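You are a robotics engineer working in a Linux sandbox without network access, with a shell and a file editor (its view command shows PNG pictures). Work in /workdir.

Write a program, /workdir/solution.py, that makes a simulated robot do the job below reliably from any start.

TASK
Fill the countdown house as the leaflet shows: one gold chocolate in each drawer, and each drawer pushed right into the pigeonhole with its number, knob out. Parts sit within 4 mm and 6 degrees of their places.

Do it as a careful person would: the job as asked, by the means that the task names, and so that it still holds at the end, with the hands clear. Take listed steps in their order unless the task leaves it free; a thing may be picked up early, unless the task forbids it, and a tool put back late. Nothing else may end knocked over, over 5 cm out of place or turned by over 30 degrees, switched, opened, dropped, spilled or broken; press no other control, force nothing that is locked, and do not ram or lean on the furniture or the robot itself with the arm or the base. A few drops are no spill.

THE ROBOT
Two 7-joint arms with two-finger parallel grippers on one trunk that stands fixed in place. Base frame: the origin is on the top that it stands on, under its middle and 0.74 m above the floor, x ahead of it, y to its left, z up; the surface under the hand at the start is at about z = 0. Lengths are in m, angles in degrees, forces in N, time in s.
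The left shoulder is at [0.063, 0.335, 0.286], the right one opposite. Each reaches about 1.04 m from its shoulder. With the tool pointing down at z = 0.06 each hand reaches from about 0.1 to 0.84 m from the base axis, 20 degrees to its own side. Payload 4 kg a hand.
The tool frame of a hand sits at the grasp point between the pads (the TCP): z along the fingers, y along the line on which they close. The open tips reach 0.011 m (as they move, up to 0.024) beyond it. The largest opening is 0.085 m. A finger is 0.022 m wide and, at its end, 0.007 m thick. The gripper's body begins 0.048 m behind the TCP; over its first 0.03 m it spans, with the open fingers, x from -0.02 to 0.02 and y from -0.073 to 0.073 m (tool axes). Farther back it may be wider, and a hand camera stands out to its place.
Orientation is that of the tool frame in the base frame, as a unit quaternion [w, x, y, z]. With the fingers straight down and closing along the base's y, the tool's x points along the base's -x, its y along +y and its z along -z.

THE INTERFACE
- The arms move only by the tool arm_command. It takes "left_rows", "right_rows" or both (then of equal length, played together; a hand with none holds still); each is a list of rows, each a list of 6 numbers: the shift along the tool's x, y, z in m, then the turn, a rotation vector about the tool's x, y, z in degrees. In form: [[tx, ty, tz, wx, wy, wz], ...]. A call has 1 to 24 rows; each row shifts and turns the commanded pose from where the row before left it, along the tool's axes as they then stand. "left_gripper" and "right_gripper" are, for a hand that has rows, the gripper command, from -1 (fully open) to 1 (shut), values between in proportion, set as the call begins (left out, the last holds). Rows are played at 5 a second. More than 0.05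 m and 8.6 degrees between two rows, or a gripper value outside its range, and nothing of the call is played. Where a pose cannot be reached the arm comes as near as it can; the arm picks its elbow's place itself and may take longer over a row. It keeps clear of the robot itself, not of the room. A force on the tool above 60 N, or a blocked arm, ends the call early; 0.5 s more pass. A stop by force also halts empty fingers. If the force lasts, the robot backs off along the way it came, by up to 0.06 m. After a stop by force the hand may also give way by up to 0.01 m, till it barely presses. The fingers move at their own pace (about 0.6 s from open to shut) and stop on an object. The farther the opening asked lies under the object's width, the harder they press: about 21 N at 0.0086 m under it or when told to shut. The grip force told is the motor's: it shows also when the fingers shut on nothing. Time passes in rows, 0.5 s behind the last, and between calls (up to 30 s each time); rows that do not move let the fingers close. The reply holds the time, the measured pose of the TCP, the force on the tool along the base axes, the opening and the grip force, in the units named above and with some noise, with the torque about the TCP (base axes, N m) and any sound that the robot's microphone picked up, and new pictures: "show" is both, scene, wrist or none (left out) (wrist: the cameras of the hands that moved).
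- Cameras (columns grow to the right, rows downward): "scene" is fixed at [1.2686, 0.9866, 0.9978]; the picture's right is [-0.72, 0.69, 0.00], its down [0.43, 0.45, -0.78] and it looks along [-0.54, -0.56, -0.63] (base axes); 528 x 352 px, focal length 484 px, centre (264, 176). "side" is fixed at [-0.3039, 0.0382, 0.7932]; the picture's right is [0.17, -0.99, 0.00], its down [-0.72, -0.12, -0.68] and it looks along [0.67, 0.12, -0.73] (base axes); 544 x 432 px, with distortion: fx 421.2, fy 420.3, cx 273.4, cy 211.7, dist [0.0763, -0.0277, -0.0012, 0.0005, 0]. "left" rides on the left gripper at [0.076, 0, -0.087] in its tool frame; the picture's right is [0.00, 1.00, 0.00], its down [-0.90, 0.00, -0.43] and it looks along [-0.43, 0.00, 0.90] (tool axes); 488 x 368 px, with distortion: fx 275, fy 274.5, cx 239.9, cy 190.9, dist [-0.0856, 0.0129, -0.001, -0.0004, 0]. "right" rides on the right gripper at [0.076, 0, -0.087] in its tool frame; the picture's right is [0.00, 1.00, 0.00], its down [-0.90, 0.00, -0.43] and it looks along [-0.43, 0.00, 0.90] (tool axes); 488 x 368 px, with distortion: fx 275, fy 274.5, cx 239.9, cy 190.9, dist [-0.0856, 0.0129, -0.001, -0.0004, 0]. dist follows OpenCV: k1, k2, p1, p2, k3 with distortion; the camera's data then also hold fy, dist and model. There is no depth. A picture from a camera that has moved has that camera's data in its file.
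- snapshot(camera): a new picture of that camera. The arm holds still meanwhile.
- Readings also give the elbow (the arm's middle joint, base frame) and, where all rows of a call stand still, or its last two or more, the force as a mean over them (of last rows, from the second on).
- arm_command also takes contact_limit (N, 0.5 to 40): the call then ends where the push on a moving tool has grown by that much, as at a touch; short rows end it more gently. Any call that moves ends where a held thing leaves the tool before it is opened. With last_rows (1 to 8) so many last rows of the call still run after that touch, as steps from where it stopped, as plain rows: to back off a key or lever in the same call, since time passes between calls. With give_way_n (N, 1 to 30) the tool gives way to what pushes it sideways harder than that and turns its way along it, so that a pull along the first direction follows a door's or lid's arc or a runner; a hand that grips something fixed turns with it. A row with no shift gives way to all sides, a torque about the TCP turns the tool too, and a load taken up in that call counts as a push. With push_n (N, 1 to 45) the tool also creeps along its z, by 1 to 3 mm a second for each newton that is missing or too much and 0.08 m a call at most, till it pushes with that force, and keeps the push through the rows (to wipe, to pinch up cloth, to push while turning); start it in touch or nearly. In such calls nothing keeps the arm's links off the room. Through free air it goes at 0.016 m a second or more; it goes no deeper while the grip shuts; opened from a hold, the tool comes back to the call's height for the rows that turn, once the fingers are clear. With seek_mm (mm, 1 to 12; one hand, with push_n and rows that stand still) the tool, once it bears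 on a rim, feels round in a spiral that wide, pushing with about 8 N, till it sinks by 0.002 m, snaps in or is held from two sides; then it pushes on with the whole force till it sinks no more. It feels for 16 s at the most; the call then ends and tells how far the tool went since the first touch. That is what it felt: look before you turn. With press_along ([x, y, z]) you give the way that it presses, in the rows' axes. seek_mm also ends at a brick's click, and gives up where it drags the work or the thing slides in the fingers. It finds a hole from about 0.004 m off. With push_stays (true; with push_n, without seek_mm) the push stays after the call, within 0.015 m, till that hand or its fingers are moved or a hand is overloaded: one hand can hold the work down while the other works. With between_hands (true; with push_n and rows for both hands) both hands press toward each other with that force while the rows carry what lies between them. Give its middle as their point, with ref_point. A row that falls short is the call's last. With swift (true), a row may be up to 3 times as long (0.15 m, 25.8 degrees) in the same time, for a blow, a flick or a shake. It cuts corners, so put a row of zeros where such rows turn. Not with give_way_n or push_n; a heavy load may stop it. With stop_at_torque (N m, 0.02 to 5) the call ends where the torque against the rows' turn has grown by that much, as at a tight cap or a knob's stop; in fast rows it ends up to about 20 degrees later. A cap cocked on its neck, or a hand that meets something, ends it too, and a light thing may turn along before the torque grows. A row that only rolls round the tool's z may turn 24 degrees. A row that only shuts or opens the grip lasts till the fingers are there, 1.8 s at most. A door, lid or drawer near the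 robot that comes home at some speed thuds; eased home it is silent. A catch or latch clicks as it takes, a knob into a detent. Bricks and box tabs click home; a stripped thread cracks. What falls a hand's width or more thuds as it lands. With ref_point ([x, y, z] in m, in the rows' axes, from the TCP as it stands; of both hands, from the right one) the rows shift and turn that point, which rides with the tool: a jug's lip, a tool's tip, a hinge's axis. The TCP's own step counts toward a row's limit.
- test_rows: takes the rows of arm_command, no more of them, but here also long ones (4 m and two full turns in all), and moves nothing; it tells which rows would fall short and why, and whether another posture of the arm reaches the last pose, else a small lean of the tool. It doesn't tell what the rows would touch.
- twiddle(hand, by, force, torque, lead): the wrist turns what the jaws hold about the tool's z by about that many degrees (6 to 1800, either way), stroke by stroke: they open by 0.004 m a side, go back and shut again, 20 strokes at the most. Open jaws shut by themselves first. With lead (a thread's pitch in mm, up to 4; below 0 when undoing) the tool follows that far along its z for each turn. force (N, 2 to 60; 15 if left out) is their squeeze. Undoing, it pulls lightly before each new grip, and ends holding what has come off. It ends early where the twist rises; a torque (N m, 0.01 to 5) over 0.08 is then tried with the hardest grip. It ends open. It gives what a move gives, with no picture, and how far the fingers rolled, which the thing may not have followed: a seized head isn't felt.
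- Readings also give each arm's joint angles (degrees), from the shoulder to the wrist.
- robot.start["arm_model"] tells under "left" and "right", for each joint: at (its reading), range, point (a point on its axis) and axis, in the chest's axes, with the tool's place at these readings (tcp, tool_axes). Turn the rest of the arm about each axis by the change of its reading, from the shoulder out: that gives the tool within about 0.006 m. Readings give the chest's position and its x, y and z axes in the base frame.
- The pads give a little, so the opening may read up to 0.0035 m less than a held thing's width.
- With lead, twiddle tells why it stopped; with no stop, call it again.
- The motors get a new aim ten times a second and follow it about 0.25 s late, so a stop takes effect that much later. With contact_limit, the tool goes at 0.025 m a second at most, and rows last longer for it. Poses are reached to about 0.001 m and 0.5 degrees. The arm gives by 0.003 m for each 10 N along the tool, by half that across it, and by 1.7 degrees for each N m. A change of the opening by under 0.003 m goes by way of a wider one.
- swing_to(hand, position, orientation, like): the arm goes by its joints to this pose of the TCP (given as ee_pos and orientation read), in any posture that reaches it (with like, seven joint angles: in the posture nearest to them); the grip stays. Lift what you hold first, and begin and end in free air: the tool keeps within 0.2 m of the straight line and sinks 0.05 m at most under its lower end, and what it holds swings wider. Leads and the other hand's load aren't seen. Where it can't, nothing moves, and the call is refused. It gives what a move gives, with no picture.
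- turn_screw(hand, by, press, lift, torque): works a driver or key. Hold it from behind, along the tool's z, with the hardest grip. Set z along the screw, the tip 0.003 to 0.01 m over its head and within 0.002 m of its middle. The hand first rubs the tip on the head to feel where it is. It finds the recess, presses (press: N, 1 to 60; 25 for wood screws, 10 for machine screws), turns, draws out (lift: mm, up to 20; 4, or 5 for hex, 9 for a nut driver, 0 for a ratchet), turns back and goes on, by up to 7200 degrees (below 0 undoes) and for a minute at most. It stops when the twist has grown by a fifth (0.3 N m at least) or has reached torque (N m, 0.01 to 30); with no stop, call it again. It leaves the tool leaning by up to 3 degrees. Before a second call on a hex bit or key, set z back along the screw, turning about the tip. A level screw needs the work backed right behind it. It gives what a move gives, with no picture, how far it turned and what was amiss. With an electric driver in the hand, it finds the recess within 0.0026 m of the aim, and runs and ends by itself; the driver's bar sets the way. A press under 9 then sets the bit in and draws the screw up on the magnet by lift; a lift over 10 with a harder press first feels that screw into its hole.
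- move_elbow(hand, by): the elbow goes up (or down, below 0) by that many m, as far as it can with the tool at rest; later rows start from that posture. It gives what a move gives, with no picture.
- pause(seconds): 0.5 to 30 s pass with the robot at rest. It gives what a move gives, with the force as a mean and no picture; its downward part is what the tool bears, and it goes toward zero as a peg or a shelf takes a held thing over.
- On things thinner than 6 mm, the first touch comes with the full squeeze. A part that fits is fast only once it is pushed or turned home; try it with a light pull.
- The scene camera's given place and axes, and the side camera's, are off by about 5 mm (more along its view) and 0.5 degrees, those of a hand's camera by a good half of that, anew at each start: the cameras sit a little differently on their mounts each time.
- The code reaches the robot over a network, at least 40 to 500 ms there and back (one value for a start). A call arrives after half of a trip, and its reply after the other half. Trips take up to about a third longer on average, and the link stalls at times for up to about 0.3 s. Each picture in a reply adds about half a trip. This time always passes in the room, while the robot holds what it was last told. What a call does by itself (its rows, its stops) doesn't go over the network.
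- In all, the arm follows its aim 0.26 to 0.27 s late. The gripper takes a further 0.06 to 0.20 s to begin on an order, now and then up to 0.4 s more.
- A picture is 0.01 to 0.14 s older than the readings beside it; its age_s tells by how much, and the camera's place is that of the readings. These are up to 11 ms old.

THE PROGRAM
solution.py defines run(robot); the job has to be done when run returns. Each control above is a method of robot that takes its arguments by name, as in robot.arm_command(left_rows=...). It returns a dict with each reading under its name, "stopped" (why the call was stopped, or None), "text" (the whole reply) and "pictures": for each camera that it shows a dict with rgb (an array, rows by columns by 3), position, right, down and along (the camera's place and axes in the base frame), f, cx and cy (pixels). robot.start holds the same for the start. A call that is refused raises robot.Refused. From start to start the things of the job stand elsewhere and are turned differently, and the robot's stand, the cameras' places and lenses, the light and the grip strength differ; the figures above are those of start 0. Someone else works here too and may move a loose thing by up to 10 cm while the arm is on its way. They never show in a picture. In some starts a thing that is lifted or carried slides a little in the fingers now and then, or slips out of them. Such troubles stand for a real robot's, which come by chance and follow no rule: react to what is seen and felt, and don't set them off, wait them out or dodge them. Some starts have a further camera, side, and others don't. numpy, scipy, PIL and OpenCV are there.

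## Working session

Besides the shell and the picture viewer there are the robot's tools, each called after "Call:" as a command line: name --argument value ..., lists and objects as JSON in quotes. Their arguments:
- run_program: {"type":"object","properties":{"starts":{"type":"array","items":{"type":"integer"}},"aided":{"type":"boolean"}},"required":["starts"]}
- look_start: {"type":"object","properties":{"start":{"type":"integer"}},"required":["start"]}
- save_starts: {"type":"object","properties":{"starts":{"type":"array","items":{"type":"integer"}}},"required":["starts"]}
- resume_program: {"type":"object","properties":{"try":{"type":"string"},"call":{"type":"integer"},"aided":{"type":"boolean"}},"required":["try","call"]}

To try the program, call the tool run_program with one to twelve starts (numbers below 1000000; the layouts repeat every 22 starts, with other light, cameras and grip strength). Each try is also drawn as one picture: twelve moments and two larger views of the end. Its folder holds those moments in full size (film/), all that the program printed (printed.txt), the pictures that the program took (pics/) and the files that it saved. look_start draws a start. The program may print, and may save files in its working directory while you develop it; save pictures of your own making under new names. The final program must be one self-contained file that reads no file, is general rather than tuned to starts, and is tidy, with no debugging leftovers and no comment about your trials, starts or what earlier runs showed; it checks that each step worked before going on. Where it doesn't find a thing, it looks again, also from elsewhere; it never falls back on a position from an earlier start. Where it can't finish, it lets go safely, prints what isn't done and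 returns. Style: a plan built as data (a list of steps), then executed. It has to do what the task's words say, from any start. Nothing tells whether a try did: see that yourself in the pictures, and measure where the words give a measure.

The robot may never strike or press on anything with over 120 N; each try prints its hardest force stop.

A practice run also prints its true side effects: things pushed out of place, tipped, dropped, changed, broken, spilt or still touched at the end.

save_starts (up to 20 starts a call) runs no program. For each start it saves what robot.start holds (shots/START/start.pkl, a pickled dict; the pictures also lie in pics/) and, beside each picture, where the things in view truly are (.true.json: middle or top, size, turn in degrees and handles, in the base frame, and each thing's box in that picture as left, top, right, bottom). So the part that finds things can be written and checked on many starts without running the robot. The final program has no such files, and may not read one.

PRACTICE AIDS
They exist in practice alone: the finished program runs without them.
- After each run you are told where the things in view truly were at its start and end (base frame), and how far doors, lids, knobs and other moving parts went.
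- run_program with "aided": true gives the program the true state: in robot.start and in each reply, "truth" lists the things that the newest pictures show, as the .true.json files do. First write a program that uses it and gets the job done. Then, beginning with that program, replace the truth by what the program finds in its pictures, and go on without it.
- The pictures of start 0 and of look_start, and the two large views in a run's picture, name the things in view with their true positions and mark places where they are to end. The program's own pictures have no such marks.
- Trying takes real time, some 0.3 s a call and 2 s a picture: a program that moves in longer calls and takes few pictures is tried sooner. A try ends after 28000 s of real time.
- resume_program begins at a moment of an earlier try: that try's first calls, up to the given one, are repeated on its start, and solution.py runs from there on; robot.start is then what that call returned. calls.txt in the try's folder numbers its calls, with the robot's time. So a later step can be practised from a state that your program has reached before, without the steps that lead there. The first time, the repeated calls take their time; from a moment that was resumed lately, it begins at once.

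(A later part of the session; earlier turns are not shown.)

```bash
cd /workdir; cat src/p3_vision.py
```

```text
# ---------------------------------------------------------------- pictures

def camera_pose(picture):
    pose = shift(*picture["position"])
    axes = np.array([picture["right"], picture["down"], picture["along"]], float).T
    pose[:3, :3] = Rotation.from_matrix(axes).as_matrix()
    return pose


class View:
    """A picture and its camera. `mount` corrects the camera's given place."""

    def __init__(self, picture, mount=np.eye(4), opening=None):
        self.given = camera_pose(picture)
        self.pose = self.given @ mount
        self.doubt = 0.008 if opening is None else 0.0      # a fixed camera is placed roughly
        self.focal = np.array([picture["f"], picture.get("fy", picture["f"])], float)
        self.centre = np.array([picture["cx"], picture["cy"]], float)
        self.lens = np.array(picture.get("dist", np.zeros(5)), float)
        self.image = cv2.GaussianBlur(np.asarray(picture["rgb"], np.float32), (0, 0), 0.6)
        self.hsv = cv2.cvtColor(self.image / 255, cv2.COLOR_RGB2HSV)
        table = self.image[self.matching("table")]
        if len(table) > 5000:
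            tint = np.median(table, axis=0)
            self.hsv = cv2.cvtColor(self.image * (TABLE_TINT * tint[1] / tint / 255), cv2.COLOR_RGB2HSV)
        self.cache = {}
        clear = np.zeros(self.image.shape[:2], np.uint8)
        clear[3:-3, 3:-3] = 1
        for corners in fingers(opening).corners() if opening is not None else ():
            pixels = self.pixels(apply(inverse(CAMERA @ mount), corners))
            outline = cv2.convexHull(pixels.round().astype(np.int32))
            cv2.fillConvexPoly(clear, outline, 0)
            cv2.polylines(clear, [outline], True, 0, 9)
        self.clear = clear.astype(np.float32)

    @property
    def eye(self):
        return self.pose[:3, 3]

    def pixels(self, points):
        """Project points given in the camera's axes."""
        flat = np.clip(points[..., :2] / np.maximum(points[..., 2:], 1e-3), -1.4, 1.4)
        x, y = flat[..., 0], flat[..., 1]
        k1, k2, p1, p2, k3 = self.lens
        r2 = x * x + y * y
        gain = 1 + r2 * (k1 + r2 * (k2 + r2 * k3))
        bent = np.stack([x * gain + 2 * p1 * x * y + p2 * (r2 + 2 * x * x),
                         y * gain + p1 * (r2 + 2 * y * y) + 2 * p2 * x * y], axis=-1)
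        return bent * self.focal + self.centre

    def project(self, points):
        return self.pixels(apply(inverse(self.pose), points))

    def at_height(self, pixels, height):
        """Where the rays through these pixels meet a level plane."""
        pixels = (np.reshape(pixels, (-1, 1, 2)) - self.centre) / self.focal
        flat = cv2.undistortPoints(pixels, np.eye(3), self.lens)[:, 0]
        rays = np.c_[flat, np.ones(len(flat))] @ self.pose[:3, :3].T
        return self.eye + rays * ((height - self.eye[2]) / np.minimum(rays[:, 2:], -1e-3))

    def scale(self, point):
        """Pixels per metre at a point."""
        return self.focal[0] / max(apply(inverse(self.pose), point)[2], 0.02)

    @staticmethod
    def read(image, pixels):
        columns = np.clip(np.rint(pixels[..., 0]), 0, image.shape[1] - 1).astype(int)
        rows = np.clip(np.rint(pixels[..., 1]), 0, image.shape[0] - 1).astype(int)
        return image[rows, columns]

    def shows(self, points, hiders=NOTHING):
        """Which of the points lie in the picture, clear of the fingers and of these blocks."""
        return (self.read(self.clear, self.project(points)) > 0) & ~hiders.hide(points, self.eye)

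    def matching(self, name):
        hue, saturation, value = np.moveaxis(self.hsv, -1, 0)
        return np.any([((hue - low) % 360 <= high - low) & (value >= light)
                       & (saturation >= least) & (saturation <= most)
                       for low, high, least, most, light in PAINT[name]], axis=0)

    def paint(self, name):
        if name not in self.cache:
            allowed = self.clear - self.paint("table") if name == "white" else self.clear
            self.cache[name] = allowed * self.matching(name)
        return self.cache[name]

    def patches(self, name, height):
        """Outline, middle and area of each patch of a paint, taken to lie at this height."""
        mask = cv2.morphologyEx(self.paint(name), cv2.MORPH_CLOSE, np.ones((3, 3))).astype(np.uint8)
        for outline in cv2.findContours(mask, cv2.RETR_EXTERNAL, cv2.CHAIN_APPROX_SIMPLE)[0]:
            moments = cv2.moments(cv2.convexHull(outline))
            if moments["m00"] >= 12:
                pixel = np.array([moments["m10"], moments["m01"]]) / moments["m00"]
                middle = self.at_height(pixel, height)[0]
                if np.linalg.norm(middle[:2]) < 1.15:
                    yield outline, middle, cv2.contourArea(outline) / self.scale(middle) ** 2

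    def blobs(self, name, height, least, most):
        """Middles of the patches of a paint with an area in this range, largest first."""
        found = [(area, middle) for _, middle, area in self.patches(name, height) if least <= area <= most]
        return [middle for _, middle in sorted(found, key=lambda blob: -blob[0])]

    def discs(self, name, height, least, most):
        """Middles of the round patches of a paint with a radius in this range, even where they touch."""
        mask, found = np.zeros(self.clear.shape, np.uint8), []
        for outline, _, area in self.patches(name, height):
            single = area < np.pi * most ** 2
            cv2.drawContours(mask, [cv2.convexHull(outline) if single else outline], 0, 1, cv2.FILLED)
        depth = cv2.GaussianBlur(cv2.distanceTransform(mask, cv2.DIST_L2, 5), (0, 0), 0.7)
        peaks = np.argwhere((depth > 1.5) & (depth >= cv2.dilate(depth, np.ones((5, 5)))))
        for row, column in sorted(peaks, key=lambda peak: -depth[tuple(peak)]):
            middle = self.at_height((column, row), height)[0]
            if (least <= (depth[row, column] + 0.5) / self.scale(middle) <= most
                    and all(np.linalg.norm(middle - other) > 2 * least for other in found)):
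                found.append(middle)
        return found

    def edge_maps(self, blur):
        """How strong an edge is at each pixel, for eight directions of its normal."""
        level = max(0, int(round(2 * np.log2(max(blur, 0.7) / 0.7))))
        if level not in self.cache:
            sigma = 0.7 * 2 ** (level / 2)
            smooth = cv2.GaussianBlur(np.sqrt(self.image + 10), (0, 0), sigma)
            gx, gy = (cv2.Sobel(smooth, cv2.CV_32F, *way) * np.float32((sigma + 0.5) / 8)
                      for way in ((1, 0), (0, 1)))
            xx, xy, yy = (np.einsum("ijk,ijk->ij", a, b) for a, b in ((gx, gx), (gx, gy), (gy, gy)))
            across = [np.sqrt(np.abs(xx * np.cos(a) ** 2 + xy * np.sin(2 * a) + yy * np.sin(a) ** 2),
                              dtype=np.float32) for a in np.arange(8) * np.pi / 8]
            maps = np.maximum(np.array(across) - np.roll(across, 4, axis=0), 0)
            self.cache[level] = maps / (maps + 0.8) * self.clear
        return self.cache[level]

    def edge_strengths(self, pixels, normals, blur):
        maps = self.edge_maps(blur)
        way = np.rint(np.arctan2(normals[:, 1], normals[:, 0]) / np.pi * 8).astype(int) % 8
        pixels = np.clip(np.rint(pixels), 0, (maps.shape[2] - 1, maps.shape[1] - 1)).astype(int)
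        return maps[way, pixels[..., 1], pixels[..., 0]]

    def normals(self, points, ways):
        pixels = self.project(points)
        along = unit(self.project(points + ways * MM) - pixels)
        return pixels, along[:, ::-1] * (1, -1)

    def nearest_edges(self, pixels, normals, reach):
        """The offset along each normal to a strong edge close by, and that edge's strength."""
        offsets = np.arange(-reach - 1, reach + 1.01, 0.25)
        profile = 0
        for aside in (-1.5, 0, 1.5):
            line = (pixels + normals[:, ::-1] * (aside, -aside))[:, None]
            line = (line + normals[:, None] * offsets[:, None]).astype(np.float32)
            profile = profile + cv2.remap(self.image, line[..., 0], line[..., 1], cv2.INTER_CUBIC,
                                          borderMode=cv2.BORDER_REPLICATE) / 3
        slope = np.linalg.norm(profile[:, 4:] - profile[:, :-4], axis=-1)
        before, here, after, offsets = slope[:, :-2], slope[:, 1:-1], slope[:, 2:], offsets[3:-3]
        merit = ((here >= before) & (here > after)) * here * np.exp(-(offsets / reach) ** 2)
        best = np.arange(len(merit)), merit.argmax(axis=1)
        bend = np.minimum(before[best] - 2 * here[best] + after[best], -1e-6)
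        found = offsets[best[1]] + 0.125 * np.clip((before[best] - after[best]) / bend, -1, 1)
        return found, here[best] * (merit[best] > 0)


# ---------------------------------------------------------------- fitting shapes to pictures

LEVEL = (20, 20, 0, 0, 0, 20)       # how freely a pose may change, in mm and degrees
FREE = (20,) * 6
SNUG = (1.5, 1.5, 1.5, 0.15, 0.15, 0.15)
FAINT = 4.0                         # the weakest edge that counts, in grey levels per pixel


class Sighting:
    """A shape's edge points at a pose, paired with the edges that a picture shows there."""

    def __init__(self, view, shape, pose, reach, hiders=NOTHING):
        points, ways = shape.edges(apply(inverse(pose), view.eye))
        seen = view.shows(apply(pose, points), hiders)
        self.view, self.points, self.share = view, points[seen], seen.mean()
        self.pixels = self.normals = np.zeros((0, 2))
        self.offsets = self.weights = np.zeros(0)
        self.length = 5 * MM * np.linalg.norm(np.cross(
            ways[seen], unit(apply(inverse(pose), view.eye) - self.points)), axis=1).sum()
        if seen.any():
            self.pixels, self.normals = view.normals(apply(pose, self.points),
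                                                     ways[seen] @ pose[:3, :3].T)
            self.offsets, strength = view.nearest_edges(self.pixels, self.normals, reach)
            self.weights = (strength > FAINT) * np.minimum(strength / 20, 1)

    def misfit(self, pose, camera):
        pixels = self.view.pixels(apply(inverse(camera) @ pose, self.points))
        return (((pixels - self.pixels) * self.normals).sum(axis=1) - self.offsets) * self.weights

    def support(self):
        """The share of the edge points in sight that have an edge right at them."""
        return ((np.abs(self.offsets) < 1.0) & (self.weights > 0)).sum() / max(len(self.points), 8)


def solve(misfit, values, freedom):
    """Robust least squares; `freedom` tells how far from zero each value is likely to be."""
    values, freedom = np.array(values, float), np.array(freedom, float)
    free = np.flatnonzero(freedom)
    errors = misfit(values)
    slopes = np.array([(misfit(values + step) - errors) / 0.01
                       for step in np.eye(len(values))[free] * 0.01]).T
    prior, change = 1 / freedom[free] ** 2, np.zeros(len(free))
    for width in (3.0, 1.5, 0.8, 0.5, 0.5):
        weighted = slopes.T / (1 + ((errors + slopes @ change) / width) ** 2)
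        change = -np.linalg.solve(weighted @ slopes + np.diag(prior),
                                  weighted @ errors + prior * values[free])
    values[free] += change
    return values


def refine(views, shape, pose, hiders=NOTHING, freedom=LEVEL, pivot=None, guess=None):
    """Move a pose, in the axes of `pivot`, till the shape's edges lie on those of the pictures."""
    pivot = shift(*pose[:3, 3]) if pivot is None else pivot

    def moved(six):
        return pivot @ nudge(six) @ inverse(pivot) @ pose

    def misfit(six):
        return np.concatenate([sighting.misfit(moved(six), sighting.view.pose) for sighting in sightings])

    six = np.zeros(6) if guess is None else six_of(inverse(pivot) @ guess @ inverse(pose) @ pivot)
    for reach in (3, 2, 1.5, 1.5):
        sightings = [Sighting(view, shape, moved(six), reach, hiders) for view in views]
        if sum(len(sighting.points) for sighting in sightings) < 8:
            break
        six = solve(misfit, six, freedom)
    return moved(six)


def paint_counts(view, shape, pose, moves, hiders=NOTHING):
    """For each paint of a shape and each move of it, how many points have it and how many show."""
    counts = []
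    for name, points in shape.paints(apply(inverse(pose), view.eye)):
        points = apply(pose, points)
        pixels = view.project(points[~hiders.hide(points, view.eye)] + moves[:, None])
        counts.append([view.read(image, pixels).sum(axis=1) for image in (view.paint(name), view.clear)])
    return np.swapaxes(counts, 0, 1)


def paint_merit(hits, seen):
    shares = (hits + 1) / (seen + 2.5)
    return 0.7 * shares[0] + 0.3 * shares[1:].sum(axis=0)


def best_move(view, shape, pose, step, count, hiders=NOTHING, plane=np.eye(4), paint=1.4):
    """Slide a pose over a grid in the x and y of `plane`; the best score and the pose that has it."""
    moves = grid(*[np.arange(-count, count + 1) * step / MM] * 2, (0,)) @ plane[:3, :3].T
    points, ways = shape.edges(apply(inverse(pose), view.eye))
    thin = max(1, len(points) // 70)
    points, ways = apply(pose, points[::thin]), ways[::thin] @ pose[:3, :3].T
    strengths = view.edge_strengths(view.project(points + moves[:, None]), view.normals(points, ways)[1],
                                    0.45 * step * view.scale(pose[:3, 3]))
    scores = (2 * strengths.mean(axis=1)
              + paint * paint_merit(*paint_counts(view, shape, pose, moves, hiders)))
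    return scores.max(), shift(*moves[scores.argmax()]) @ pose


class Find:
    """A pose of a shape, and how well a picture bears it out."""

    def __init__(self, view, shape, pose, hiders=NOTHING):
        sighting = Sighting(view, shape, pose, 1.5, hiders)
        self.pose, self.share, self.support = pose, sighting.share, sighting.support()
        hits, seen = paint_counts(view, shape, pose, np.zeros((1, 3)), hiders)[..., 0]
        self.paint = hits.sum() / max(seen.sum(), 4)
        self.merit = self.support + paint_merit(hits, seen)
        # between slants, the pose counts for more that accounts for more of the edges
        self.weight = ((2 * self.support - 1) * sighting.length / 0.3
                       + 2 * paint_merit(hits, seen) + 0.1 * pose[2, 2])

    def holds(self, support=0.65, share=0.6):
        return self.support >= support and self.share >= share and self.paint >= 0.55


def search(view, shape, poses, step, count, spin, hiders=NOTHING, keep=4):
    """The best find near any of these poses, which lie `spin` degrees apart."""
    rough = sorted((best_move(view, shape, pose, step, count, hiders) for pose in poses),
                   key=lambda tried: -tried[0])
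    kept = []
    for _, pose in rough:
        if len(kept) < keep and all(apart(pose, other)[1] > 2.5 * spin for other in kept):
            kept.append(pose)
    finds = []
    for pose in kept:
        for part in (0.4, 0.16):
            pose = max((best_move(view, shape, spun(pose, shape.middle, k * part * spin), part * step,
                                  2, hiders) for k in (-1, 0, 1)), key=lambda tried: tried[0])[1]
        finds.append(Find(view, shape, refine([view], shape, pose, hiders), hiders))
    return max(finds, key=lambda find: find.merit)


def all_round(place, middle, spin, rest=np.eye(4)):
    """Poses that put the point `middle` of a thing resting so over a place, at every yaw."""
    x, y, _ = apply(rest, middle)
    return [on_table(*place[:2], yaw) @ shift(-x, -y) @ rest for yaw in range(0, 360, spin)]


def best_of(finds, *limits):
    finds = [find for find in finds if find.holds(*limits)]
    return max(finds, key=lambda find: find.merit) if finds else None


# The height and area of a large thing's red patch, and the point of the thing below it.
LANDMARKS = {"house": (0.17, 0.0035, 0.05, (0, -0.018, 0)),
             "leaflet": (0.03, 0.0008, 0.008, (0.145, 0.018, 0))}


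def find_landmark(view, name, hiders=NOTHING):
    height, least, most, middle = LANDMARKS[name]
    finds = [search(view, SHAPES[name], all_round(place, middle, 6), 0.011, 6, 6, hiders)
             for place in view.blobs("red", height, least, most)[:4]]
    return best_of(finds, 0.5, 0.45)


def find_drawer(view, colour, hiders):
    finds = [search(view, SHAPES[colour], all_round(place, DRAWER.middle, 10), 0.004, 3, 10, hiders)
             for place in view.blobs(colour, 0.024, 0.0005, 0.008)[:3]
             if not hiders.hide(place, view.eye)[0]]
    return best_of(finds)


def poses_within(outlines, place):
    """Poses of a drawer, at any slant, whose outlines in some views are much like these."""
    ways, random = CHOCOLATE.CIRCLE[::2, :2], np.random.default_rng(0)
    corners = grid((-24.8, 24.8), (0, 56.9), (0, 38)) - DRAWER.middle

    def misfit(turns, middles):
        points = middles[:, None] + corners @ turns.as_matrix().transpose(0, 2, 1)
        return np.hstack([(view.project(points) @ ways.T).max(axis=1) - (outline[:, 0] @ ways.T).max(axis=0)
                          for view, outline in outlines.items()]) - 0.5

    around = misfit(Rotation.identity(4), place + np.eye(4, 3) * MM)
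    moves = np.linalg.pinv(around[:3] - around[3]) * MM

    def fitted(turns, middles):
        for _ in range(3):
            middles = middles - misfit(turns, middles) @ moves
        return turns, middles, np.abs(misfit(turns, middles)).mean(axis=1)

    turns, middles, errors = fitted(Rotation.from_quat(random.normal(size=(3000, 4))), place[None])
    kept, quaternions = [], turns.as_quat()
    for index in np.argsort(errors)[:600]:
        if len(kept) < 48 and (np.abs(quaternions[kept] @ quaternions[index]) < 0.98).all():
            kept.append(index)
    for spread in (6, 3, 2, 1):
        kept = np.repeat(kept, 20)
        changes = random.normal(0, spread, (len(kept), 3)) * (np.arange(len(kept)) % 20 > 0)[:, None]
        turns, middles, errors = fitted(Rotation.from_rotvec(changes, degrees=True) * turns[kept],
                                        middles[kept])
        kept = errors.reshape(-1, 20).argmin(axis=1) + np.arange(0, len(kept), 20)
    return [shift(*middles[index]) @ turn(*turns[int(index)].as_rotvec(degrees=True))
            @ shift(*-DRAWER.middle) for index in kept]


def find_fallen(views, colour, place, hiders, guesses):
    """The pose of a drawer that may lie, lean or stand on something about a place, or None."""
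    shape, outlines, poses = SHAPES[colour], {}, list(guesses)
    for view in views:
        patches = [(area, outline) for outline, middle, area in view.patches(colour, place[2])
                   if area > 0.0006 and np.linalg.norm(middle - place) < 0.06
                   and not hiders.hide(middle, view.eye)[0]]
        if patches:
            outlines[view] = max(patches, key=lambda patch: patch[0])[1]
            poses += poses_within({view: outlines[view]}, place)[:12] if len(views) > 1 else []
    if not outlines:
        return None
    poses += poses_within(outlines, place)

    def fitted(pose):
        pose = refine(views, shape, pose, hiders, FREE, pose @ shift(*shape.middle))
        finds = [Find(view, shape, refine([view], shape, pose, hiders, (1, 1, 1, 0, 0, 0)), hiders)
                 for view in outlines]
        return sum(find.weight for find in finds) - 9 * (shape.lowest(pose) < -0.006), pose, finds

    for keep in (4, 2, 1):
        best = sorted(map(fitted, poses), key=lambda fit: -fit[0])[:keep]
        poses = [pose for _, pose, _ in best]
        poses += [spun(pose, shape.middle, angle, axis) for pose in poses for angle in (7, -7, 180)
                  for axis in pose[:3, :3].T]
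    _, pose, finds = best[0]
    if tilt_of(pose[:3, 2]) < 4 and abs((apply(pose, shape.middle) - shape.middle)[2]) < 3 * MM:
        pose = levelled(pose, shape.middle)
    return pose if best_of(finds, 0.7, 0.5) else None


def find_lying(view, shape, pose, hiders):
    """A thing that isn't upright, close to where it was last seen."""
    guesses = pose, best_move(view, shape, pose, 0.002, 4, hiders)[1]
    return max((Find(view, shape, refine([view], shape, pose, hiders, (4, 4, 1, 1, 1, 2),
                                         shift(*apply(pose, shape.middle)), guess), hiders)
                for guess in guesses), key=lambda find: find.merit)


def find_again(view, name, pose, hiders=NOTHING, turns=(0,)):
    """The best find close to where a thing was last seen."""
    step, spin = (0.004, 8) if name in COLOURS else (0.008, 3)
    poses = [spun(pose, SHAPES[name].middle, angle + k * spin) for angle in turns for k in (-1, 0, 1)]
    return search(view, SHAPES[name], poses, step, 4, spin, hiders, len(turns))


def find_unplaced(view, shape, pose, hiders):
    """The best find close to a pose, for a camera whose place along its view is in doubt."""
    starts = [shift(*view.pose[:3, 2] * depth * MM) @ pose for depth in (0, -5, 5, -10, 10)]
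    return max((Find(view, shape, refine([view], shape, start, hiders, (20, 20, 20, 0, 0, 20)), hiders)
                for start in starts), key=lambda find: find.support)


def find_held(view, shape, pose, tool):
    """A thing in the fingers, which may have slid and turned a little between the pads."""
    pads = tool @ shift(z=0.015) @ turn(x=90)
    freedom, angles = (4, 4, 2, 3, 3, 6), range(-12, 13, 3)
    if shape is CHOCOLATE:
        freedom, angles = (2.5, 2.5, 1, 0, 0, 0), (0,)
    rough = sorted((best_move(view, shape, pads @ turn(z=angle) @ inverse(pads) @ pose, 0.0015, 4,
                              plane=pads, paint=0) for angle in angles), key=lambda tried: -tried[0])
    finds = [Find(view, shape, refine([view], shape, pose, NOTHING, freedom, pads, guess))
             for guess in [pose] + [guess for _, guess in rough[:4]]]
    return max(finds, key=lambda find: find.support - np.dot(apart(find.pose, pose), (8, 0.004)))


def find_chocolate(view, place, hiders):
    """The chocolate over a place: upright, unless a close picture fits it far better lying."""
    pose = best_move(view, CHOCOLATE, shift(*place), 0.0015, 4, hiders)[1]
    finds = [Find(view, CHOCOLATE, refine([view], CHOCOLATE, pose, hiders, (20, 20, 0, 0, 0, 0)), hiders)]
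    if finds[0].support < 0.88 and finds[0].share > 0.9 and view.scale(place) > 1100:
        finds += [search(view, CHOCOLATE, all_round(place, CHOCOLATE.middle, 20, raised(rest, place[2])),
                         0.0015, 3, 20, hiders, 3) for rest in TIPPED_CHOCOLATE[1:3]]
    return max(finds, key=lambda find: find.support + 0.1 * (find is finds[0]))


def find_tipped(views, last, hiders):
    """The pose of a chocolate that may have tipped, from several close pictures of it, or None."""
    place, floor = apply(last, CHOCOLATE.middle), TRAY_FLOOR * (CHOCOLATE.lowest(last) > TRAY_FLOOR / 2)

    def fitted(pose):
        pose = np.median([best_move(view, CHOCOLATE, raised(pose, floor), 0.002, 5, hiders)[1]
                          for view in views], axis=0)
        for _ in range(2):
            pose = refine(views, CHOCOLATE, pose, hiders, (20, 20, 3, 0, 0, 20 * (abs(pose[2, 2]) < 0.99)),
                          shift(*apply(pose, CHOCOLATE.middle)))
        return pose, [Sighting(view, CHOCOLATE, refine([view], CHOCOLATE, pose, hiders, (0.5,) * 3 + (0,) * 3),
                               1.5, hiders) for view in views]

    def explained(fit):
        return sum((sighting.support() - 0.55) * len(sighting.points) for sighting in fit[1])

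    pose, sightings = standing = fitted(shift(*place[:2]))
    if np.median([sighting.support() for sighting in sightings]) < 0.9 or abs(pose[2, 3] - floor) > 2.5 * MM:
        pose, sightings = max([standing] + [fitted(pose) for rest in TIPPED_CHOCOLATE for pose in all_round(
            place, CHOCOLATE.middle, 24, rest)], key=explained)
    return CHOCOLATE.resting(pose, floor) if explained((pose, sightings)) > 3 * len(views) else None


class Contents:
    """What a picture shows in a drawer: a chocolate glints, and its outline tells its place."""

    def __init__(self, view, drawer, hiders=NOTHING):
        window = view.clear.copy()
        for height in (35, 41):
            mouth = view.project(grid((-20.5, 20.5), (4.5, 52.5), (height,), drawer))[[0, 1, 3, 2]]
            window *= cv2.fillConvexPoly(np.zeros_like(window), mouth.round().astype(np.int32), 1)

        def shown(points):
            return view.read(window, view.project(points)) * ~hiders.hide(points, view.eye).reshape(
                points.shape[:-1])

        middle = drawer @ CHOCOLATE_PLACE
        moves = grid(np.arange(-10, 10.1), np.arange(-13, 13.1), (0,)) @ drawer[:3, :3].T
        domes = apply(middle, UP * 0.018) + moves
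        self.share = shown(domes).mean()
        shade = np.log(view.image[..., 1] + 25)
        size = 2 * int(0.006 * view.scale(drawer[:3, 3])) + 1
        glints = cv2.morphologyEx(shade, cv2.MORPH_TOPHAT, np.ones((size, size))) * window
        self.glint = glints.max()
        spot = view.at_height(cv2.minMaxLoc(glints)[3], domes[0, 2])
        moves = moves[np.argsort(np.linalg.norm(domes - spot, axis=1))[:200]]
        points, ways = CHOCOLATE.edges(apply(inverse(middle), view.eye))
        points = apply(middle, points)
        normals = view.normals(points, ways @ drawer[:3, :3].T)[1]
        seen = shown(points + moves[:, None])
        strengths = view.edge_strengths(view.project(points + moves[:, None]), normals, 0.7)
        scores = (strengths * seen).sum(axis=1) / (seen.sum(axis=1) + 4)
        self.outline = scores.max()
        self.pose = inverse(drawer) @ shift(*moves[scores >= 0.95 * scores.max()].mean(axis=0)) @ middle
        slant = tilt_of(unit(view.eye - middle[:3, 3]))
        self.doubt = (1 + (slant / 15) ** 2) / view.scale(middle[:3, 3]) / max(self.share, 0.1) ** 2
        self.full = self.share > 0.6 and self.glint > 0.7 and self.outline > 0.26
        self.empty = self.share > 0.9 and self.glint < 0.5


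def find_chocolates(view, hiders=NOTHING):
    """Poses of the loose chocolates in sight, on the tray or on the table."""
    poses = []
    for place in view.discs("gold", 0.014, 0.008, 0.015):
        around = view.project(grid((-20, 0, 20), (-20, 0, 20), (0,)) + place * (1, 1, 0))
        white, table = (view.read(view.paint(name), around).sum() for name in ("white", "table"))
        if white + table >= 3 and not hiders.hide(place, view.eye)[0]:
            find = find_chocolate(view, np.r_[place[:2], TRAY_FLOOR * (white >= table)], hiders)
            if find.holds(0.6, 0.7):
                poses.append(find.pose)
    return poses


def find_protrusion(view, colour, house, hiders=NOTHING):
    """By how many millimetres a drawer stands out of its pigeonhole; None if it isn't seen there."""
    hole, hiders = house @ pigeonhole(colour), hiders + SHAPES["house"].blocks.at(house)
    finds = {out: Find(view, SHAPES[colour], in_hole(hole, out), hiders) for out in range(-1, 42)}
    out = max(finds, key=lambda out: finds[out].merit)
    return out if finds[out].holds(0.6, 0.1) else None


def calibrate(seen):
    """A hand camera's place on its mount, from (view, name, pose, hiders) of things on the table."""
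    start = {name: levelled(pose) for _, name, pose, _ in seen}
    copies = {view: copy(view) for view, *_ in seen}
    views = list(copies.values())
    seen = [(copies[view], name, pose, hiders) for view, name, pose, hiders in seen
            if np.less(apart(pose, start[name]), (0.025, 8)).all()]
    freedom = (4, 4, 8, 0.4, 0.4, 0.4) + (1, 1, 1, 0.1, 0.1, 0.1) * len(views) + LEVEL * len(start)
    values = np.zeros(len(freedom))

    def placed(values):
        mount, *moves = map(nudge, values.reshape(-1, 6))
        return ({view: view.given @ mount @ move for view, move in zip(views, moves)},
                {name: start[name] @ move for name, move in zip(start, moves[len(views):])})

    def misfit(values):
        cameras, poses = placed(values)
        return np.concatenate([sighting.misfit(poses[name], cameras[sighting.view])
                               for name, sighting in sightings])

    for _ in range(3):
        sightings = [(name, Sighting(view, SHAPES[name], pose, 1.5, hiders))
                     for view, name, pose, hiders in seen]
        values = solve(misfit, solve(misfit, values, freedom), freedom)
        cameras, poses = placed(values)
        for view in views:
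            view.pose = cameras[view]
        seen = [(view, name, poses[name], hiders) for view, name, _, hiders in seen]
    return nudge(values[:6])
```

```bash
cd /workdir; cat src/p8_job.py
```

```text
# ---------------------------------------------------------------- the steps

SEARCH_PLACES = [(0.35, 0.0), (0.6, -0.25), (0.6, 0.2), (0.2, 0.2), (0.35, -0.4), (0.4, 0.4)]
FLUSH = 2                   # millimetres that a drawer may stand out
ROUGHLY = 5                 # millimetres by which a picture may misjudge that


class Handling(Planner):
    """Finding things, taking them up and letting them go."""

    attempt = None          # the carry that the present step has begun
    carries = 0             # how often a thing has been taken up

    def look_round(self):
        for camera in self.robot.start["pictures"]:
            if camera not in HANDS:
                self.world.observe(View(self.robot.snapshot(camera=camera)["pictures"][camera]),
                                   self.robot_blocks())

    def sweep(self, *first):
        """Pictures of the table from one place after another."""
        for aside, place in itertools.product((0, 60), list(first) + SEARCH_PLACES):
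            if view := self.look_at(np.r_[place[:2], 0], aside=aside):
                yield view

    def seek(self, what, found):
        if not found() and not any(found() for _ in self.sweep()):
            raise Impasse(f"{what} can't be found")

    def locate(self, name):
        poses, blur = self.world.poses, self.world.blur
        if name in poses and blur[name] > 3 * MM:
            self.look_at(poses[name][:3, 3])
        self.seek(name, lambda: name in poses)

    def examine(self, colour):
        """Find a drawer that may have fallen, and see from several sides how it lies."""
        world = self.world
        world.forget(colour)
        for view in self.sweep(*[world.lost[colour]] if colour in world.lost else ()):
            for place in world.glimpses(view, colour)[:2]:
                views = self.look_about(place)
                level = [world.poses[colour]] if colour in world.poses else []
                hiders = world.solids(colour) + self.robot_blocks(*self.hands)
                pose = find_fallen(views, colour, place, hiders, level)
                _log('examined', colour, len(views), len(level), pose is not None and (tilt_of(pose[:3, 2]), apply(pose, (0, .0195, .0205)) * 1000), [(t['centre'], t['tilt']) for t in _T if t['name'].startswith(colour)])
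                if pose is not None:
                    world.poses[colour], world.blur[colour] = pose, 1.2 * MM
                if colour in world.poses:
                    return world.fallen.discard(colour)
        raise Impasse(f"the {colour} drawer can't be found")

    def examine_chocolate(self, name):
        """See from several sides how a chocolate lies."""
        world, last = self.world, self.world.poses[name]
        views = self.look_about(apply(last, CHOCOLATE.middle))
        last = world.poses.get(name, last)
        hiders = world.solids(*world.chocolates()) + self.robot_blocks(*self.hands)
        pose = find_tipped(views, last, hiders) if views else last
        _log('examined', name, len(views), 0, pose is not None and (tilt_of(pose[:3, 2]), apply(pose, (0, 0, .0105)) * 1000), [(t['centre'], t['tilt']) for t in _T if 'choc' in t['name'] and np.linalg.norm(t['centre'] - last[:3, 3]) < .03])
        if pose is None:
            world.forget(name)
            raise Setback(f"{name} isn't seen where it was")
        world.poses[name], world.blur[name] = pose, 1.2 * MM
        world.fallen.discard(name)

    def sight_house(self, view):
        """The house as a close picture shows it."""
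        world, shape = self.world, SHAPES["house"]
        known, hiders = world.poses.get("house"), view.hiders + world.solids("house")
        if known is not None:
            front = known @ shift(0, HOUSE_FRONT * MM, HOLE_FLOORS[0] * MM)
            guesses = [known] + [best_move(view, shape, known, step * MM, 4, hiders, plane)[1]
                                 for step in (1, 2) for plane in (front, front @ turn(x=90))]
            find = max((Find(view, shape, refine([view], shape, known, hiders, SNUG, front, guess), hiders)
                        for guess in guesses), key=lambda find: find.merit)
            _log('house', _six(known, find.pose), find.support, find.share, find.paint)
            if find.support > 0.55:
                level = levelled(find.pose, np.array([0, HOUSE_FRONT, HOLE_FLOORS[0]]) * MM)
                if find.support > 0.8 and apart(known, level)[0] > 2.5 * MM:
                    world.poses["house"] = level
                return find.pose
            world.blur["house"] = np.inf
        raise Setback("the house is no longer where it was")

    def sight_closely(self, hand, name):
        """Look at a thing that the hand is about to grip; how far it is from where it was thought."""
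        world, last = self.world, self.world.poses[name]
        world.blur[name] = max(world.blur[name], MM)
        view = self.look(hand)
        if name in world.poses and not Find(view, shape_of(name), world.poses[name],
                                            view.hiders + world.solids(name)).holds(0.45, 0.3):
            world.blur[name] = np.inf
            if name not in COLOURS:
                world.forget(name)
            raise Setback(f"{name} isn't seen where it was")
        distance, angle = apart(last, world.poses[name])
        if distance > 0.02 or angle > (10 if name in COLOURS else 25):
            raise Setback(f"{name} is no longer where it was")
        return distance

    def pace(self, name):
        """The stride to carry a thing at: short where a chocolate could slide about in it."""
        return 0.012 if name in self.world.filled else 0.025

    def take(self, carry):
        """Go to a thing, look, grip it and carry it to the pose for the look at its goal."""
        hand, name, grip, world = carry.hand, carry.name, carry.grip, self.world
        self.attempt, opening = carry, grip.width + grip.play
        checked = name in world.filled, world.centred(name)
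        self.swing(hand, hand.arm.aloft(grip.approach(world.poses[name])[0]), carry.posture)
        for _ in range(3):
            hand.move(grip.approach(world.poses[name])[0], opening=opening)
            if self.sight_closely(hand, name) < 0.004:
                break
        if checked != (name in world.filled, world.centred(name)):
            raise Setback(f"the {name} drawer's contents aren't as they were")
        carry.start = world.poses[name]
        _, near, grasp = grip.approach(carry.start)
        if Leg([hand.pose, near, grasp], opening, self.room(hand, name), 0.5 * MM).gap() < 0:
            raise Setback(f"the fingers have no room at {name}")
        hand.move(near, grasp, touch=4)
        hand.grip(grip.width - grip.squeeze)
        if not hand.holds(grip):
            hand.grip(opening)
            raise Setback(f"the grip on {name} failed")
        world.forget(name)
        hand.carry, hand.trail, self.carries = carry, [], self.carries + 1
        hand.move(*[pose @ grip.tool for pose in carry.way(carry.start)], stride=self.pace(name))

    def reach_out(self, hand, grip, way, posture):
        """Bring an empty hand to the first pose of a way, and look."""
        if posture is not None:
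            self.swing(hand, hand.arm.aloft(way[0]), posture)
        hand.move(way[0], opening=max(grip.width, MM))
        return self.look(hand)

    def look_past(self, carry, tool):
        """Look with a thing in the hand, and make sure that it still is there."""
        hand = carry.hand
        load = shape_of(carry.name).blocks.at(hand.pose @ inverse(tool)).grown(0.007)
        view = self.look(hand, carry.name, load)
        if not hand.holds(carry.grip):
            raise Setback(f"{carry.name} has left the fingers")
        return view

    def held(self, carry, tool):
        """Look at the thing in the hand; the tool's pose in its frame, and the view."""
        hand, shape = carry.hand, shape_of(carry.name)
        view = self.look_past(carry, tool)
        expected = hand.pose @ inverse(tool)
        if Sighting(view, shape, expected, 1.5).share < 0.25:
            return tool, view
        find = find_held(view, shape, expected, hand.pose)
        _log('held', _six(expected, find.pose), find.support, find.share, find.paint)
        distance, angle = apart(find.pose @ carry.grip.tool, hand.pose)
        if find.support < 0.6 or distance > 9 * MM or angle > 12:
            raise Setback(f"{carry.name} has slid in the fingers")
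        return inverse(find.pose) @ hand.pose, view

    def need_room(self, carry, tool, poses, load=NOTHING):
        """Make sure that the hand, holding the thing as it now does, gets through these poses."""
        way = [pose @ tool for pose in poses]
        if Leg(way, carry.grip.width, self.room(carry.hand), -1.5 * MM, load).gap() < 0:
            raise Setback(f"there is no room to set {carry.name} down")

    def leave(self, hand):
        """Let go, draw back and look."""
        grip, hand.carry = hand.carry.grip, None
        hand.grip(grip.width + max(grip.slack, 0.008))
        hand.move(*grip.approach(hand.pose @ inverse(grip.tool))[1::-1], stride=0.02)
        return self.look(hand)

    def leave_inside(self, hand, grip, lead):
        """Let go within a drawer: open up to its walls, narrow the fingers to get out, and look."""
        hand.carry = None
        for _ in range(4):
            hand.grip(grip.width + 0.004)
            hand.move(raised(hand.pose, 0.002))
            hand.grip(grip.width)
            if hand.squeeze < 0.5:
                break
        hand.move(raised(hand.pose, 0.045), lead, stride=0.015)
        self.look(hand)

    def set_down(self, carry):
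        """Take a thing to another place on the table."""
        hand, tool, goal = carry.hand, carry.grip.tool, carry.ending[-1]
        self.take(carry)
        self.look_past(carry, tool)
        self.need_room(carry, tool, carry.ending, shape_of(carry.name).blocks.at(inverse(tool)).grown(0.005))
        hand.move(*[pose @ tool for pose in carry.ending[:-1] + [raised(goal, 0.01)]], stride=0.012)
        hand.glide([raised(goal, -0.002) @ tool], 0.002, touch=2)
        if carry.name in COLOURS and upright(goal):
            self.world.note(carry.name, levelled(goal), 2 * MM)
        self.leave(hand)

    def put_back(self, hand):
        """Take a held thing back along the way that it came."""
        carry, (grasp, *way) = hand.carry, hand.trail
        hand.glide([pose for pose in way[::-1] if apart(pose, grasp)[0] > 0.015], self.pace(carry.name))
        hand.glide([grasp], 0.004, touch=2)
        if hand.holds(carry.grip):
            self.world.note(carry.name, carry.start, 2 * MM)
            self.leave(hand)

    def troubles(self, name):
        return sum(count for kind, count in self.failures.items() if kind[0] == name)

    def recover(self):
        """Put back what a hand still holds, draw the hands clear and see how things stand."""
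        world = self.world
        world.staged.clear()
        if self.attempt:
            name = self.attempt.name
            self.failures[self.attempt.kind] += 1
            if name not in COLOURS or self.troubles(name) % 2 == 0 or not upright(
                    world.poses.get(name, np.eye(4))):
                world.fallen.add(name)
        for hand in self.hands:
            if hand.carry and hand.holds(hand.carry.grip):
                self.put_back(hand)
            lost, hand.carry = hand.carry, None
            if lost:
                world.note_fall(lost.name, hand.pose[:3, 3])
            self.rise(hand)
            if lost:
                self.look_at(world.lost[lost.name], 0.33)
            elif hand is self.busy:
                self.look(hand)


class Job(Handling):
    """Each step is a method that acts and checks, or raises Setback, and one that tells if it's done."""

    def __init__(self, robot):
        super().__init__(robot)
        self.fetched, self.surveyed, self.inspected = set(), False, False
        self.lost_motion = MM       # by how much a chocolate falls behind the fingers that draw it

    def survey(self):
        world = self.world
        for hand in self.hands:
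            self.park(hand)
        self.look_round()
        self.seek("the house or the leaflet", lambda: {"house", "leaflet"} <= set(world.poses))
        self.choose_parks()
        for hand in self.hands[::-1]:
            if hand.mount is None:
                self.calibrate(hand)
        self.locate("house")
        for name in COLOURS:
            if name not in world.housed:
                with suppress(Setback):
                    self.locate(name)
        self.surveyed = True

    def is_surveyed(self):
        return self.surveyed and "house" in self.world.poses and self.world.blur["house"] < np.inf

    def stand_up(self, name):
        world = self.world
        carry = self.planned(lambda: self.plan_righting(name), f"no hand can set {name} upright")
        _log('righting', name, tilt_of(world.poses[name][:3, 2]), tilt_of(carry.ending[-1][:3, 2]), carry.grip.width, carry.height)
        self.set_down(carry)
        world.note_fall(name, apply(carry.ending[-1], shape_of(name).middle))
        self.look_at(world.lost[name], 0.24)

    def find_drawer(self, colour):
        if colour in self.world.fallen or colour not in self.world.poses:
            self.examine(colour)
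        if not upright(self.world.poses[colour]):
            self.stand_up(colour)

    def has_drawer(self, colour):
        world = self.world
        return colour in world.housed or (
            colour in world.poses and upright(world.poses[colour]) and colour not in world.fallen)

    def find_chocolate(self, colour):
        world = self.world
        if not world.chocolates():
            self.look_at(world.poses[colour][:3, 3], 0.28)
            self.seek("a chocolate", lambda: colour in world.filled or world.chocolates())
        if not self.has_chocolate(colour):
            name = min(world.chocolates(), key=lambda name: (self.troubles(name), name not in world.fallen))
            (self.examine_chocolate if name in world.fallen else self.stand_up)(name)

    def has_chocolate(self, colour):
        return colour in self.world.filled or bool(self.world.good_chocolates())

    def bring(self, colour):
        """See that a drawer stands with room to work at it, and if need be nearer the house."""
        carry = self.planned(lambda: self.plan_staging(colour, colour in self.fetched),
                             f"the {colour} drawer can't be fetched")
        if carry:
            self.set_down(carry)
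            self.fetched.add(carry.name)
        else:
            self.world.staged[colour] = self.world.poses[colour]

    def is_handy(self, colour):
        world = self.world
        return colour in world.housed or (colour in world.poses and colour in world.staged and np.less(
            apart(world.poses[colour], world.staged[colour]), (0.01, 8)).all())

    def fill(self, colour):
        world, drawer = self.world, self.world.poses[colour]
        carry = self.planned(lambda: self.plan_fill(colour, drawer),
                             f"no chocolate can be brought to the {colour} drawer")
        hand, grip = carry.hand, carry.grip
        self.take(carry)
        tool, _ = self.held(carry, grip.tool)
        tool = raised(tool, (grip.tool - tool)[2, 3])
        if not self.is_handy(colour) or colour in world.filled:
            raise Setback(f"the {colour} drawer isn't as it was")
        lead, above, low = [world.poses[colour] @ inverse(drawer) @ pose for pose in carry.ending]
        self.need_room(carry, tool, [above, low])
        hand.move(above @ tool)
        hand.move(raised(above, -0.005) @ tool)
        hand.glide([low @ tool], 0.004, touch=2)
        _log('release', _six(world.poses[colour] @ CHOCOLATE_PLACE, hand.pose @ inverse(tool)))
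        if hand.holds(grip) and apart(hand.pose, low @ tool)[0] > 0.01:
            raise Setback(f"the fingers met the rim of the {colour} drawer")
        world.mishap |= not hand.holds(grip)
        self.leave_inside(hand, grip, lead @ tool)
        _log('filled', colour in world.filled and world.off_centre(colour) * 1000)
        if colour not in world.filled:
            raise Setback(f"no chocolate is seen in the {colour} drawer")

    def is_filled(self, colour):
        return colour in self.world.filled

    def centre(self, colour):
        """Press lightly on the chocolate's dome and draw it to the middle of its drawer."""
        world, offset = self.world, self.world.off_centre(colour)
        hand, grip, way, posture = self.planned(lambda: self.plan_centring(colour),
                                                f"no hand can reach into the {colour} drawer")
        self.reach_out(hand, grip, way, posture)
        if (not self.is_handy(colour) or not self.is_filled(colour) or self.is_centred(colour)
                or np.linalg.norm(world.off_centre(colour) - offset) > 2 * MM):
            return
        place, offset = world.poses[colour] @ CHOCOLATE_PLACE, world.off_centre(colour)
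        dome = place @ grip.tool
        hand.move(raised(dome, 0.042))
        hand.move(raised(dome, 0.025))
        hand.glide([raised(dome, -MM)], 0.002, touch=2)
        high = (hand.pose - dome)[2, 3]
        _log('pinch', high * 1000, grip.width * 1000, offset * 1000, _true_offset(colour))
        probing = world.suspect(colour)
        if probing and grip.width > 0.8 * PROBE:
            world.tipped[colour] = world.tipped.get(colour) or high > PROUD
        drawn = np.linalg.norm(offset) > CENTRED / 2 and high < 10 * MM
        if drawn:
            hand.glide([hand.pose], press=3)
            drag = -offset - unit(offset) * self.lost_motion
            hand.glide([shift(*place[:3, :3] @ drag) @ hand.pose], 0.002, press=3)
        world.filled[colour].doubt = np.inf
        hand.move(raised(hand.pose, 0.045), way[0], stride=0.015)
        self.look(hand)
        if drawn and not probing:
            self.lost_motion = np.clip(self.lost_motion + world.off_centre(colour) @ unit(offset), 0, 4 * MM)
        _log('centred', self.lost_motion * 1000, colour in world.filled and world.off_centre(colour) * 1000, _true_offset(colour))

    def take_out(self, colour):
        """Pinch a tipped chocolate out of its drawer, from the middle, and lay it on the table."""
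        world, known = self.world, self.world.poses[colour]
        if np.linalg.norm(world.off_centre(colour)) > 5 * MM:
            return self.centre(colour)
        hand, grip, way, posture = self.planned(lambda: self.plan_emptying(colour),
                                                f"no hand can empty the {colour} drawer")
        self.reach_out(hand, grip, way, posture)
        if not self.is_handy(colour):
            return
        lead, above, low = [world.poses[colour] @ inverse(known) @ pose for pose in way[:3]]
        hand.move(above, opening=0.019)
        hand.move(raised(above, -0.005))
        hand.glide([raised(low, 0.012)], 0.003, touch=2)
        for _ in range(4):
            hand.grip(0.028)        # against the walls, which sets the drawer square
            hand.grip(grip.width + MM)
            hand.glide([raised(hand.pose, (low - hand.pose)[2, 3])], 0.002, touch=3)
            _log('sunk', (hand.pose - low)[2, 3] * 1000, _true_offset(colour))
            if (hand.pose - low)[2, 3] < 2 * MM:
                break
            hand.move(raised(hand.pose, MM))
            hand.grip(0.016)        # nudges the chocolate toward the middle
        hand.grip(grip.width - grip.squeeze)
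        _log('pinched', (hand.pose - low)[2, 3] * 1000, hand.opening * 1000, hand.squeeze)
        world.forget_contents(colour)
        hand.glide([above], 0.008)
        if not hand.holds(grip):
            hand.move(lead)
            self.look(hand)
            raise Setback(f"the chocolate has stayed in the {colour} drawer")
        over, down = way[-2:]
        hand.carry, hand.trail = Carry(hand, "chocolate", grip, [], start=down @ inverse(grip.tool)), [down, over]
        hand.move(over, raised(down, 0.01), stride=0.02)
        hand.glide([raised(down, -0.004)], 0.002, touch=2)
        self.leave(hand)

    def is_untipped(self, colour):
        return not self.world.tipped.get(colour)

    def is_centred(self, colour):
        return self.world.centred(colour)

    def check_contents(self, colour, view, drawer):
        """Make sure that the chocolate has kept its place in a drawer that is being carried."""
        world, contents = self.world, Contents(view, drawer)
        _log('contents', contents.full, contents.share, (contents.pose - CHOCOLATE_PLACE)[:2, 3] * 1000)
        if contents.empty:
            world.forget_contents(colour)
            raise Setback(f"the {colour} drawer is empty")
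        if contents.full and world.centred(colour) and apart(contents.pose, CHOCOLATE_PLACE)[0] > SHIFTED:
            world.filled[colour] = contents
            raise Setback(f"the chocolate has slid in the {colour} drawer")

    def line_up(self, carry, tool, view):
        """Bring a held drawer squarely before its pigeonhole; that hole's pose, and the hold."""
        for _ in range(3):
            self.check_contents(carry.name, view, carry.hand.pose @ inverse(tool))
            hole = self.sight_house(view) @ pigeonhole(carry.name)
            _log('lined', _six(hole, carry.hand.pose @ inverse(tool)))
            self.need_room(carry, tool, carry.ending)
            distance, angle = apart(carry.hand.pose, in_hole(hole, 64, 3.5) @ tool)
            if distance < 1.2 * MM and angle < 0.6:
                break
            carry.hand.move(in_hole(hole, 64, 3.5) @ tool)
            tool, view = self.held(carry, tool)
        return hole, tool

    def slide_in(self, colour):
        world = self.world
        carry = self.planned(lambda: self.first(self.slides(colour)),
                             f"the {colour} drawer can't be taken to its pigeonhole")
        hand = carry.hand
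        last = protrusion(world.hole(colour), carry.ending[-1])
        self.take(carry)
        tool, view = self.held(carry, carry.grip.tool)
        for aside in (0, MM, -MM):
            hole, tool = self.line_up(carry, tool, view)
            for out, up, stride in ((50, 3.5, 3), (30, 2.5, 5), (last + 6, 1.5, 5),
                                    (last if last > 1 else -6, 1.5, 2)):
                if stopped := hand.glide([in_hole(hole, out, up) @ shift(aside) @ tool], stride * MM, touch=3):
                    break
            out = protrusion(hole, hand.pose @ inverse(tool))
            _log('depth', _six(hole, hand.pose @ inverse(tool)))
            if out < 29 or not hand.holds(carry.grip):
                break
            hand.move(in_hole(hole, 64, 3.5) @ tool, stride=0.01)
            tool, view = self.held(carry, tool)
        else:
            raise Setback(f"the {colour} drawer catches in its pigeonhole")
        slipped = not hand.holds(carry.grip)
        world.housed[colour] = out if stopped and not slipped else max(out, FLUSH + 1)
        if not self.gauge(colour, self.leave(hand)) and slipped:
            world.note_fall(colour, hole[:3, 3])
            raise Setback(f"the {colour} drawer has left the fingers")

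    def is_housed(self, colour):
        return colour in self.world.housed

    def gauge(self, colour, view):
        """Whether a picture shows a drawer in the house; it overrules a depth that was felt wrongly."""
        out = find_protrusion(view, colour, self.sight_house(view), view.hiders)
        _log('gauge', colour, out)
        if out is not None and abs(out - max(self.world.housed[colour], 0)) > ROUGHLY:
            self.world.housed[colour] = out
        return out is not None

    def push_home(self, colour):
        hand, grip, way, posture = self.planned(lambda: self.plan_push(colour),
                                                f"no hand can push the {colour} drawer home")
        known = self.world.hole(colour)
        hole = self.sight_house(self.reach_out(hand, grip, way, posture)) @ pigeonhole(colour)
        hand.move(hole @ inverse(known) @ way[1])
        stopped = (hand.glide([in_hole(hole, 5) @ grip.tool], 0.004, touch=4)
                   or hand.glide([in_hole(hole, -8) @ grip.tool], 0.002, touch=3))
        _log('pushed', _six(hole, hand.pose @ inverse(grip.tool)))
        out = protrusion(hole, hand.pose @ inverse(grip.tool))
        if stopped and out > -ROUGHLY:      # deeper than that, the fingers have missed the knob
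            self.world.housed[colour] = max(out, 0)
        hand.move(*way[1::-1])
        if not self.gauge(colour, self.look(hand)) and out <= -ROUGHLY:
            self.world.note_fall(colour, hole[:3, 3])
        if not self.is_flush(colour):
            raise Setback(f"the {colour} drawer still stands out")

    def is_flush(self, colour):
        return self.world.housed.get(colour, np.inf) <= FLUSH

    def inspect(self):
        """Look at the house from the front, in case a drawer has been drawn out again."""
        house = self.world.poses["house"]
        target = apply(house, np.array([0, HOUSE_FRONT, HOLE_FLOORS[0]]) * MM)
        for hand in self.busy_first():
            if view := self.visit(hand, (looking(target, yaw_of(house) + 90 + angle, tilt, 0.3)
                                         for tilt in (50, 35, 65) for angle in (0, 25, -25, 50, -50))):
                for colour in self.world.housed:
                    self.gauge(colour, view)
                self.inspected = True
                return
        raise Setback("no hand can look at the front of the house")

    def is_inspected(self):
        return self.inspected
```

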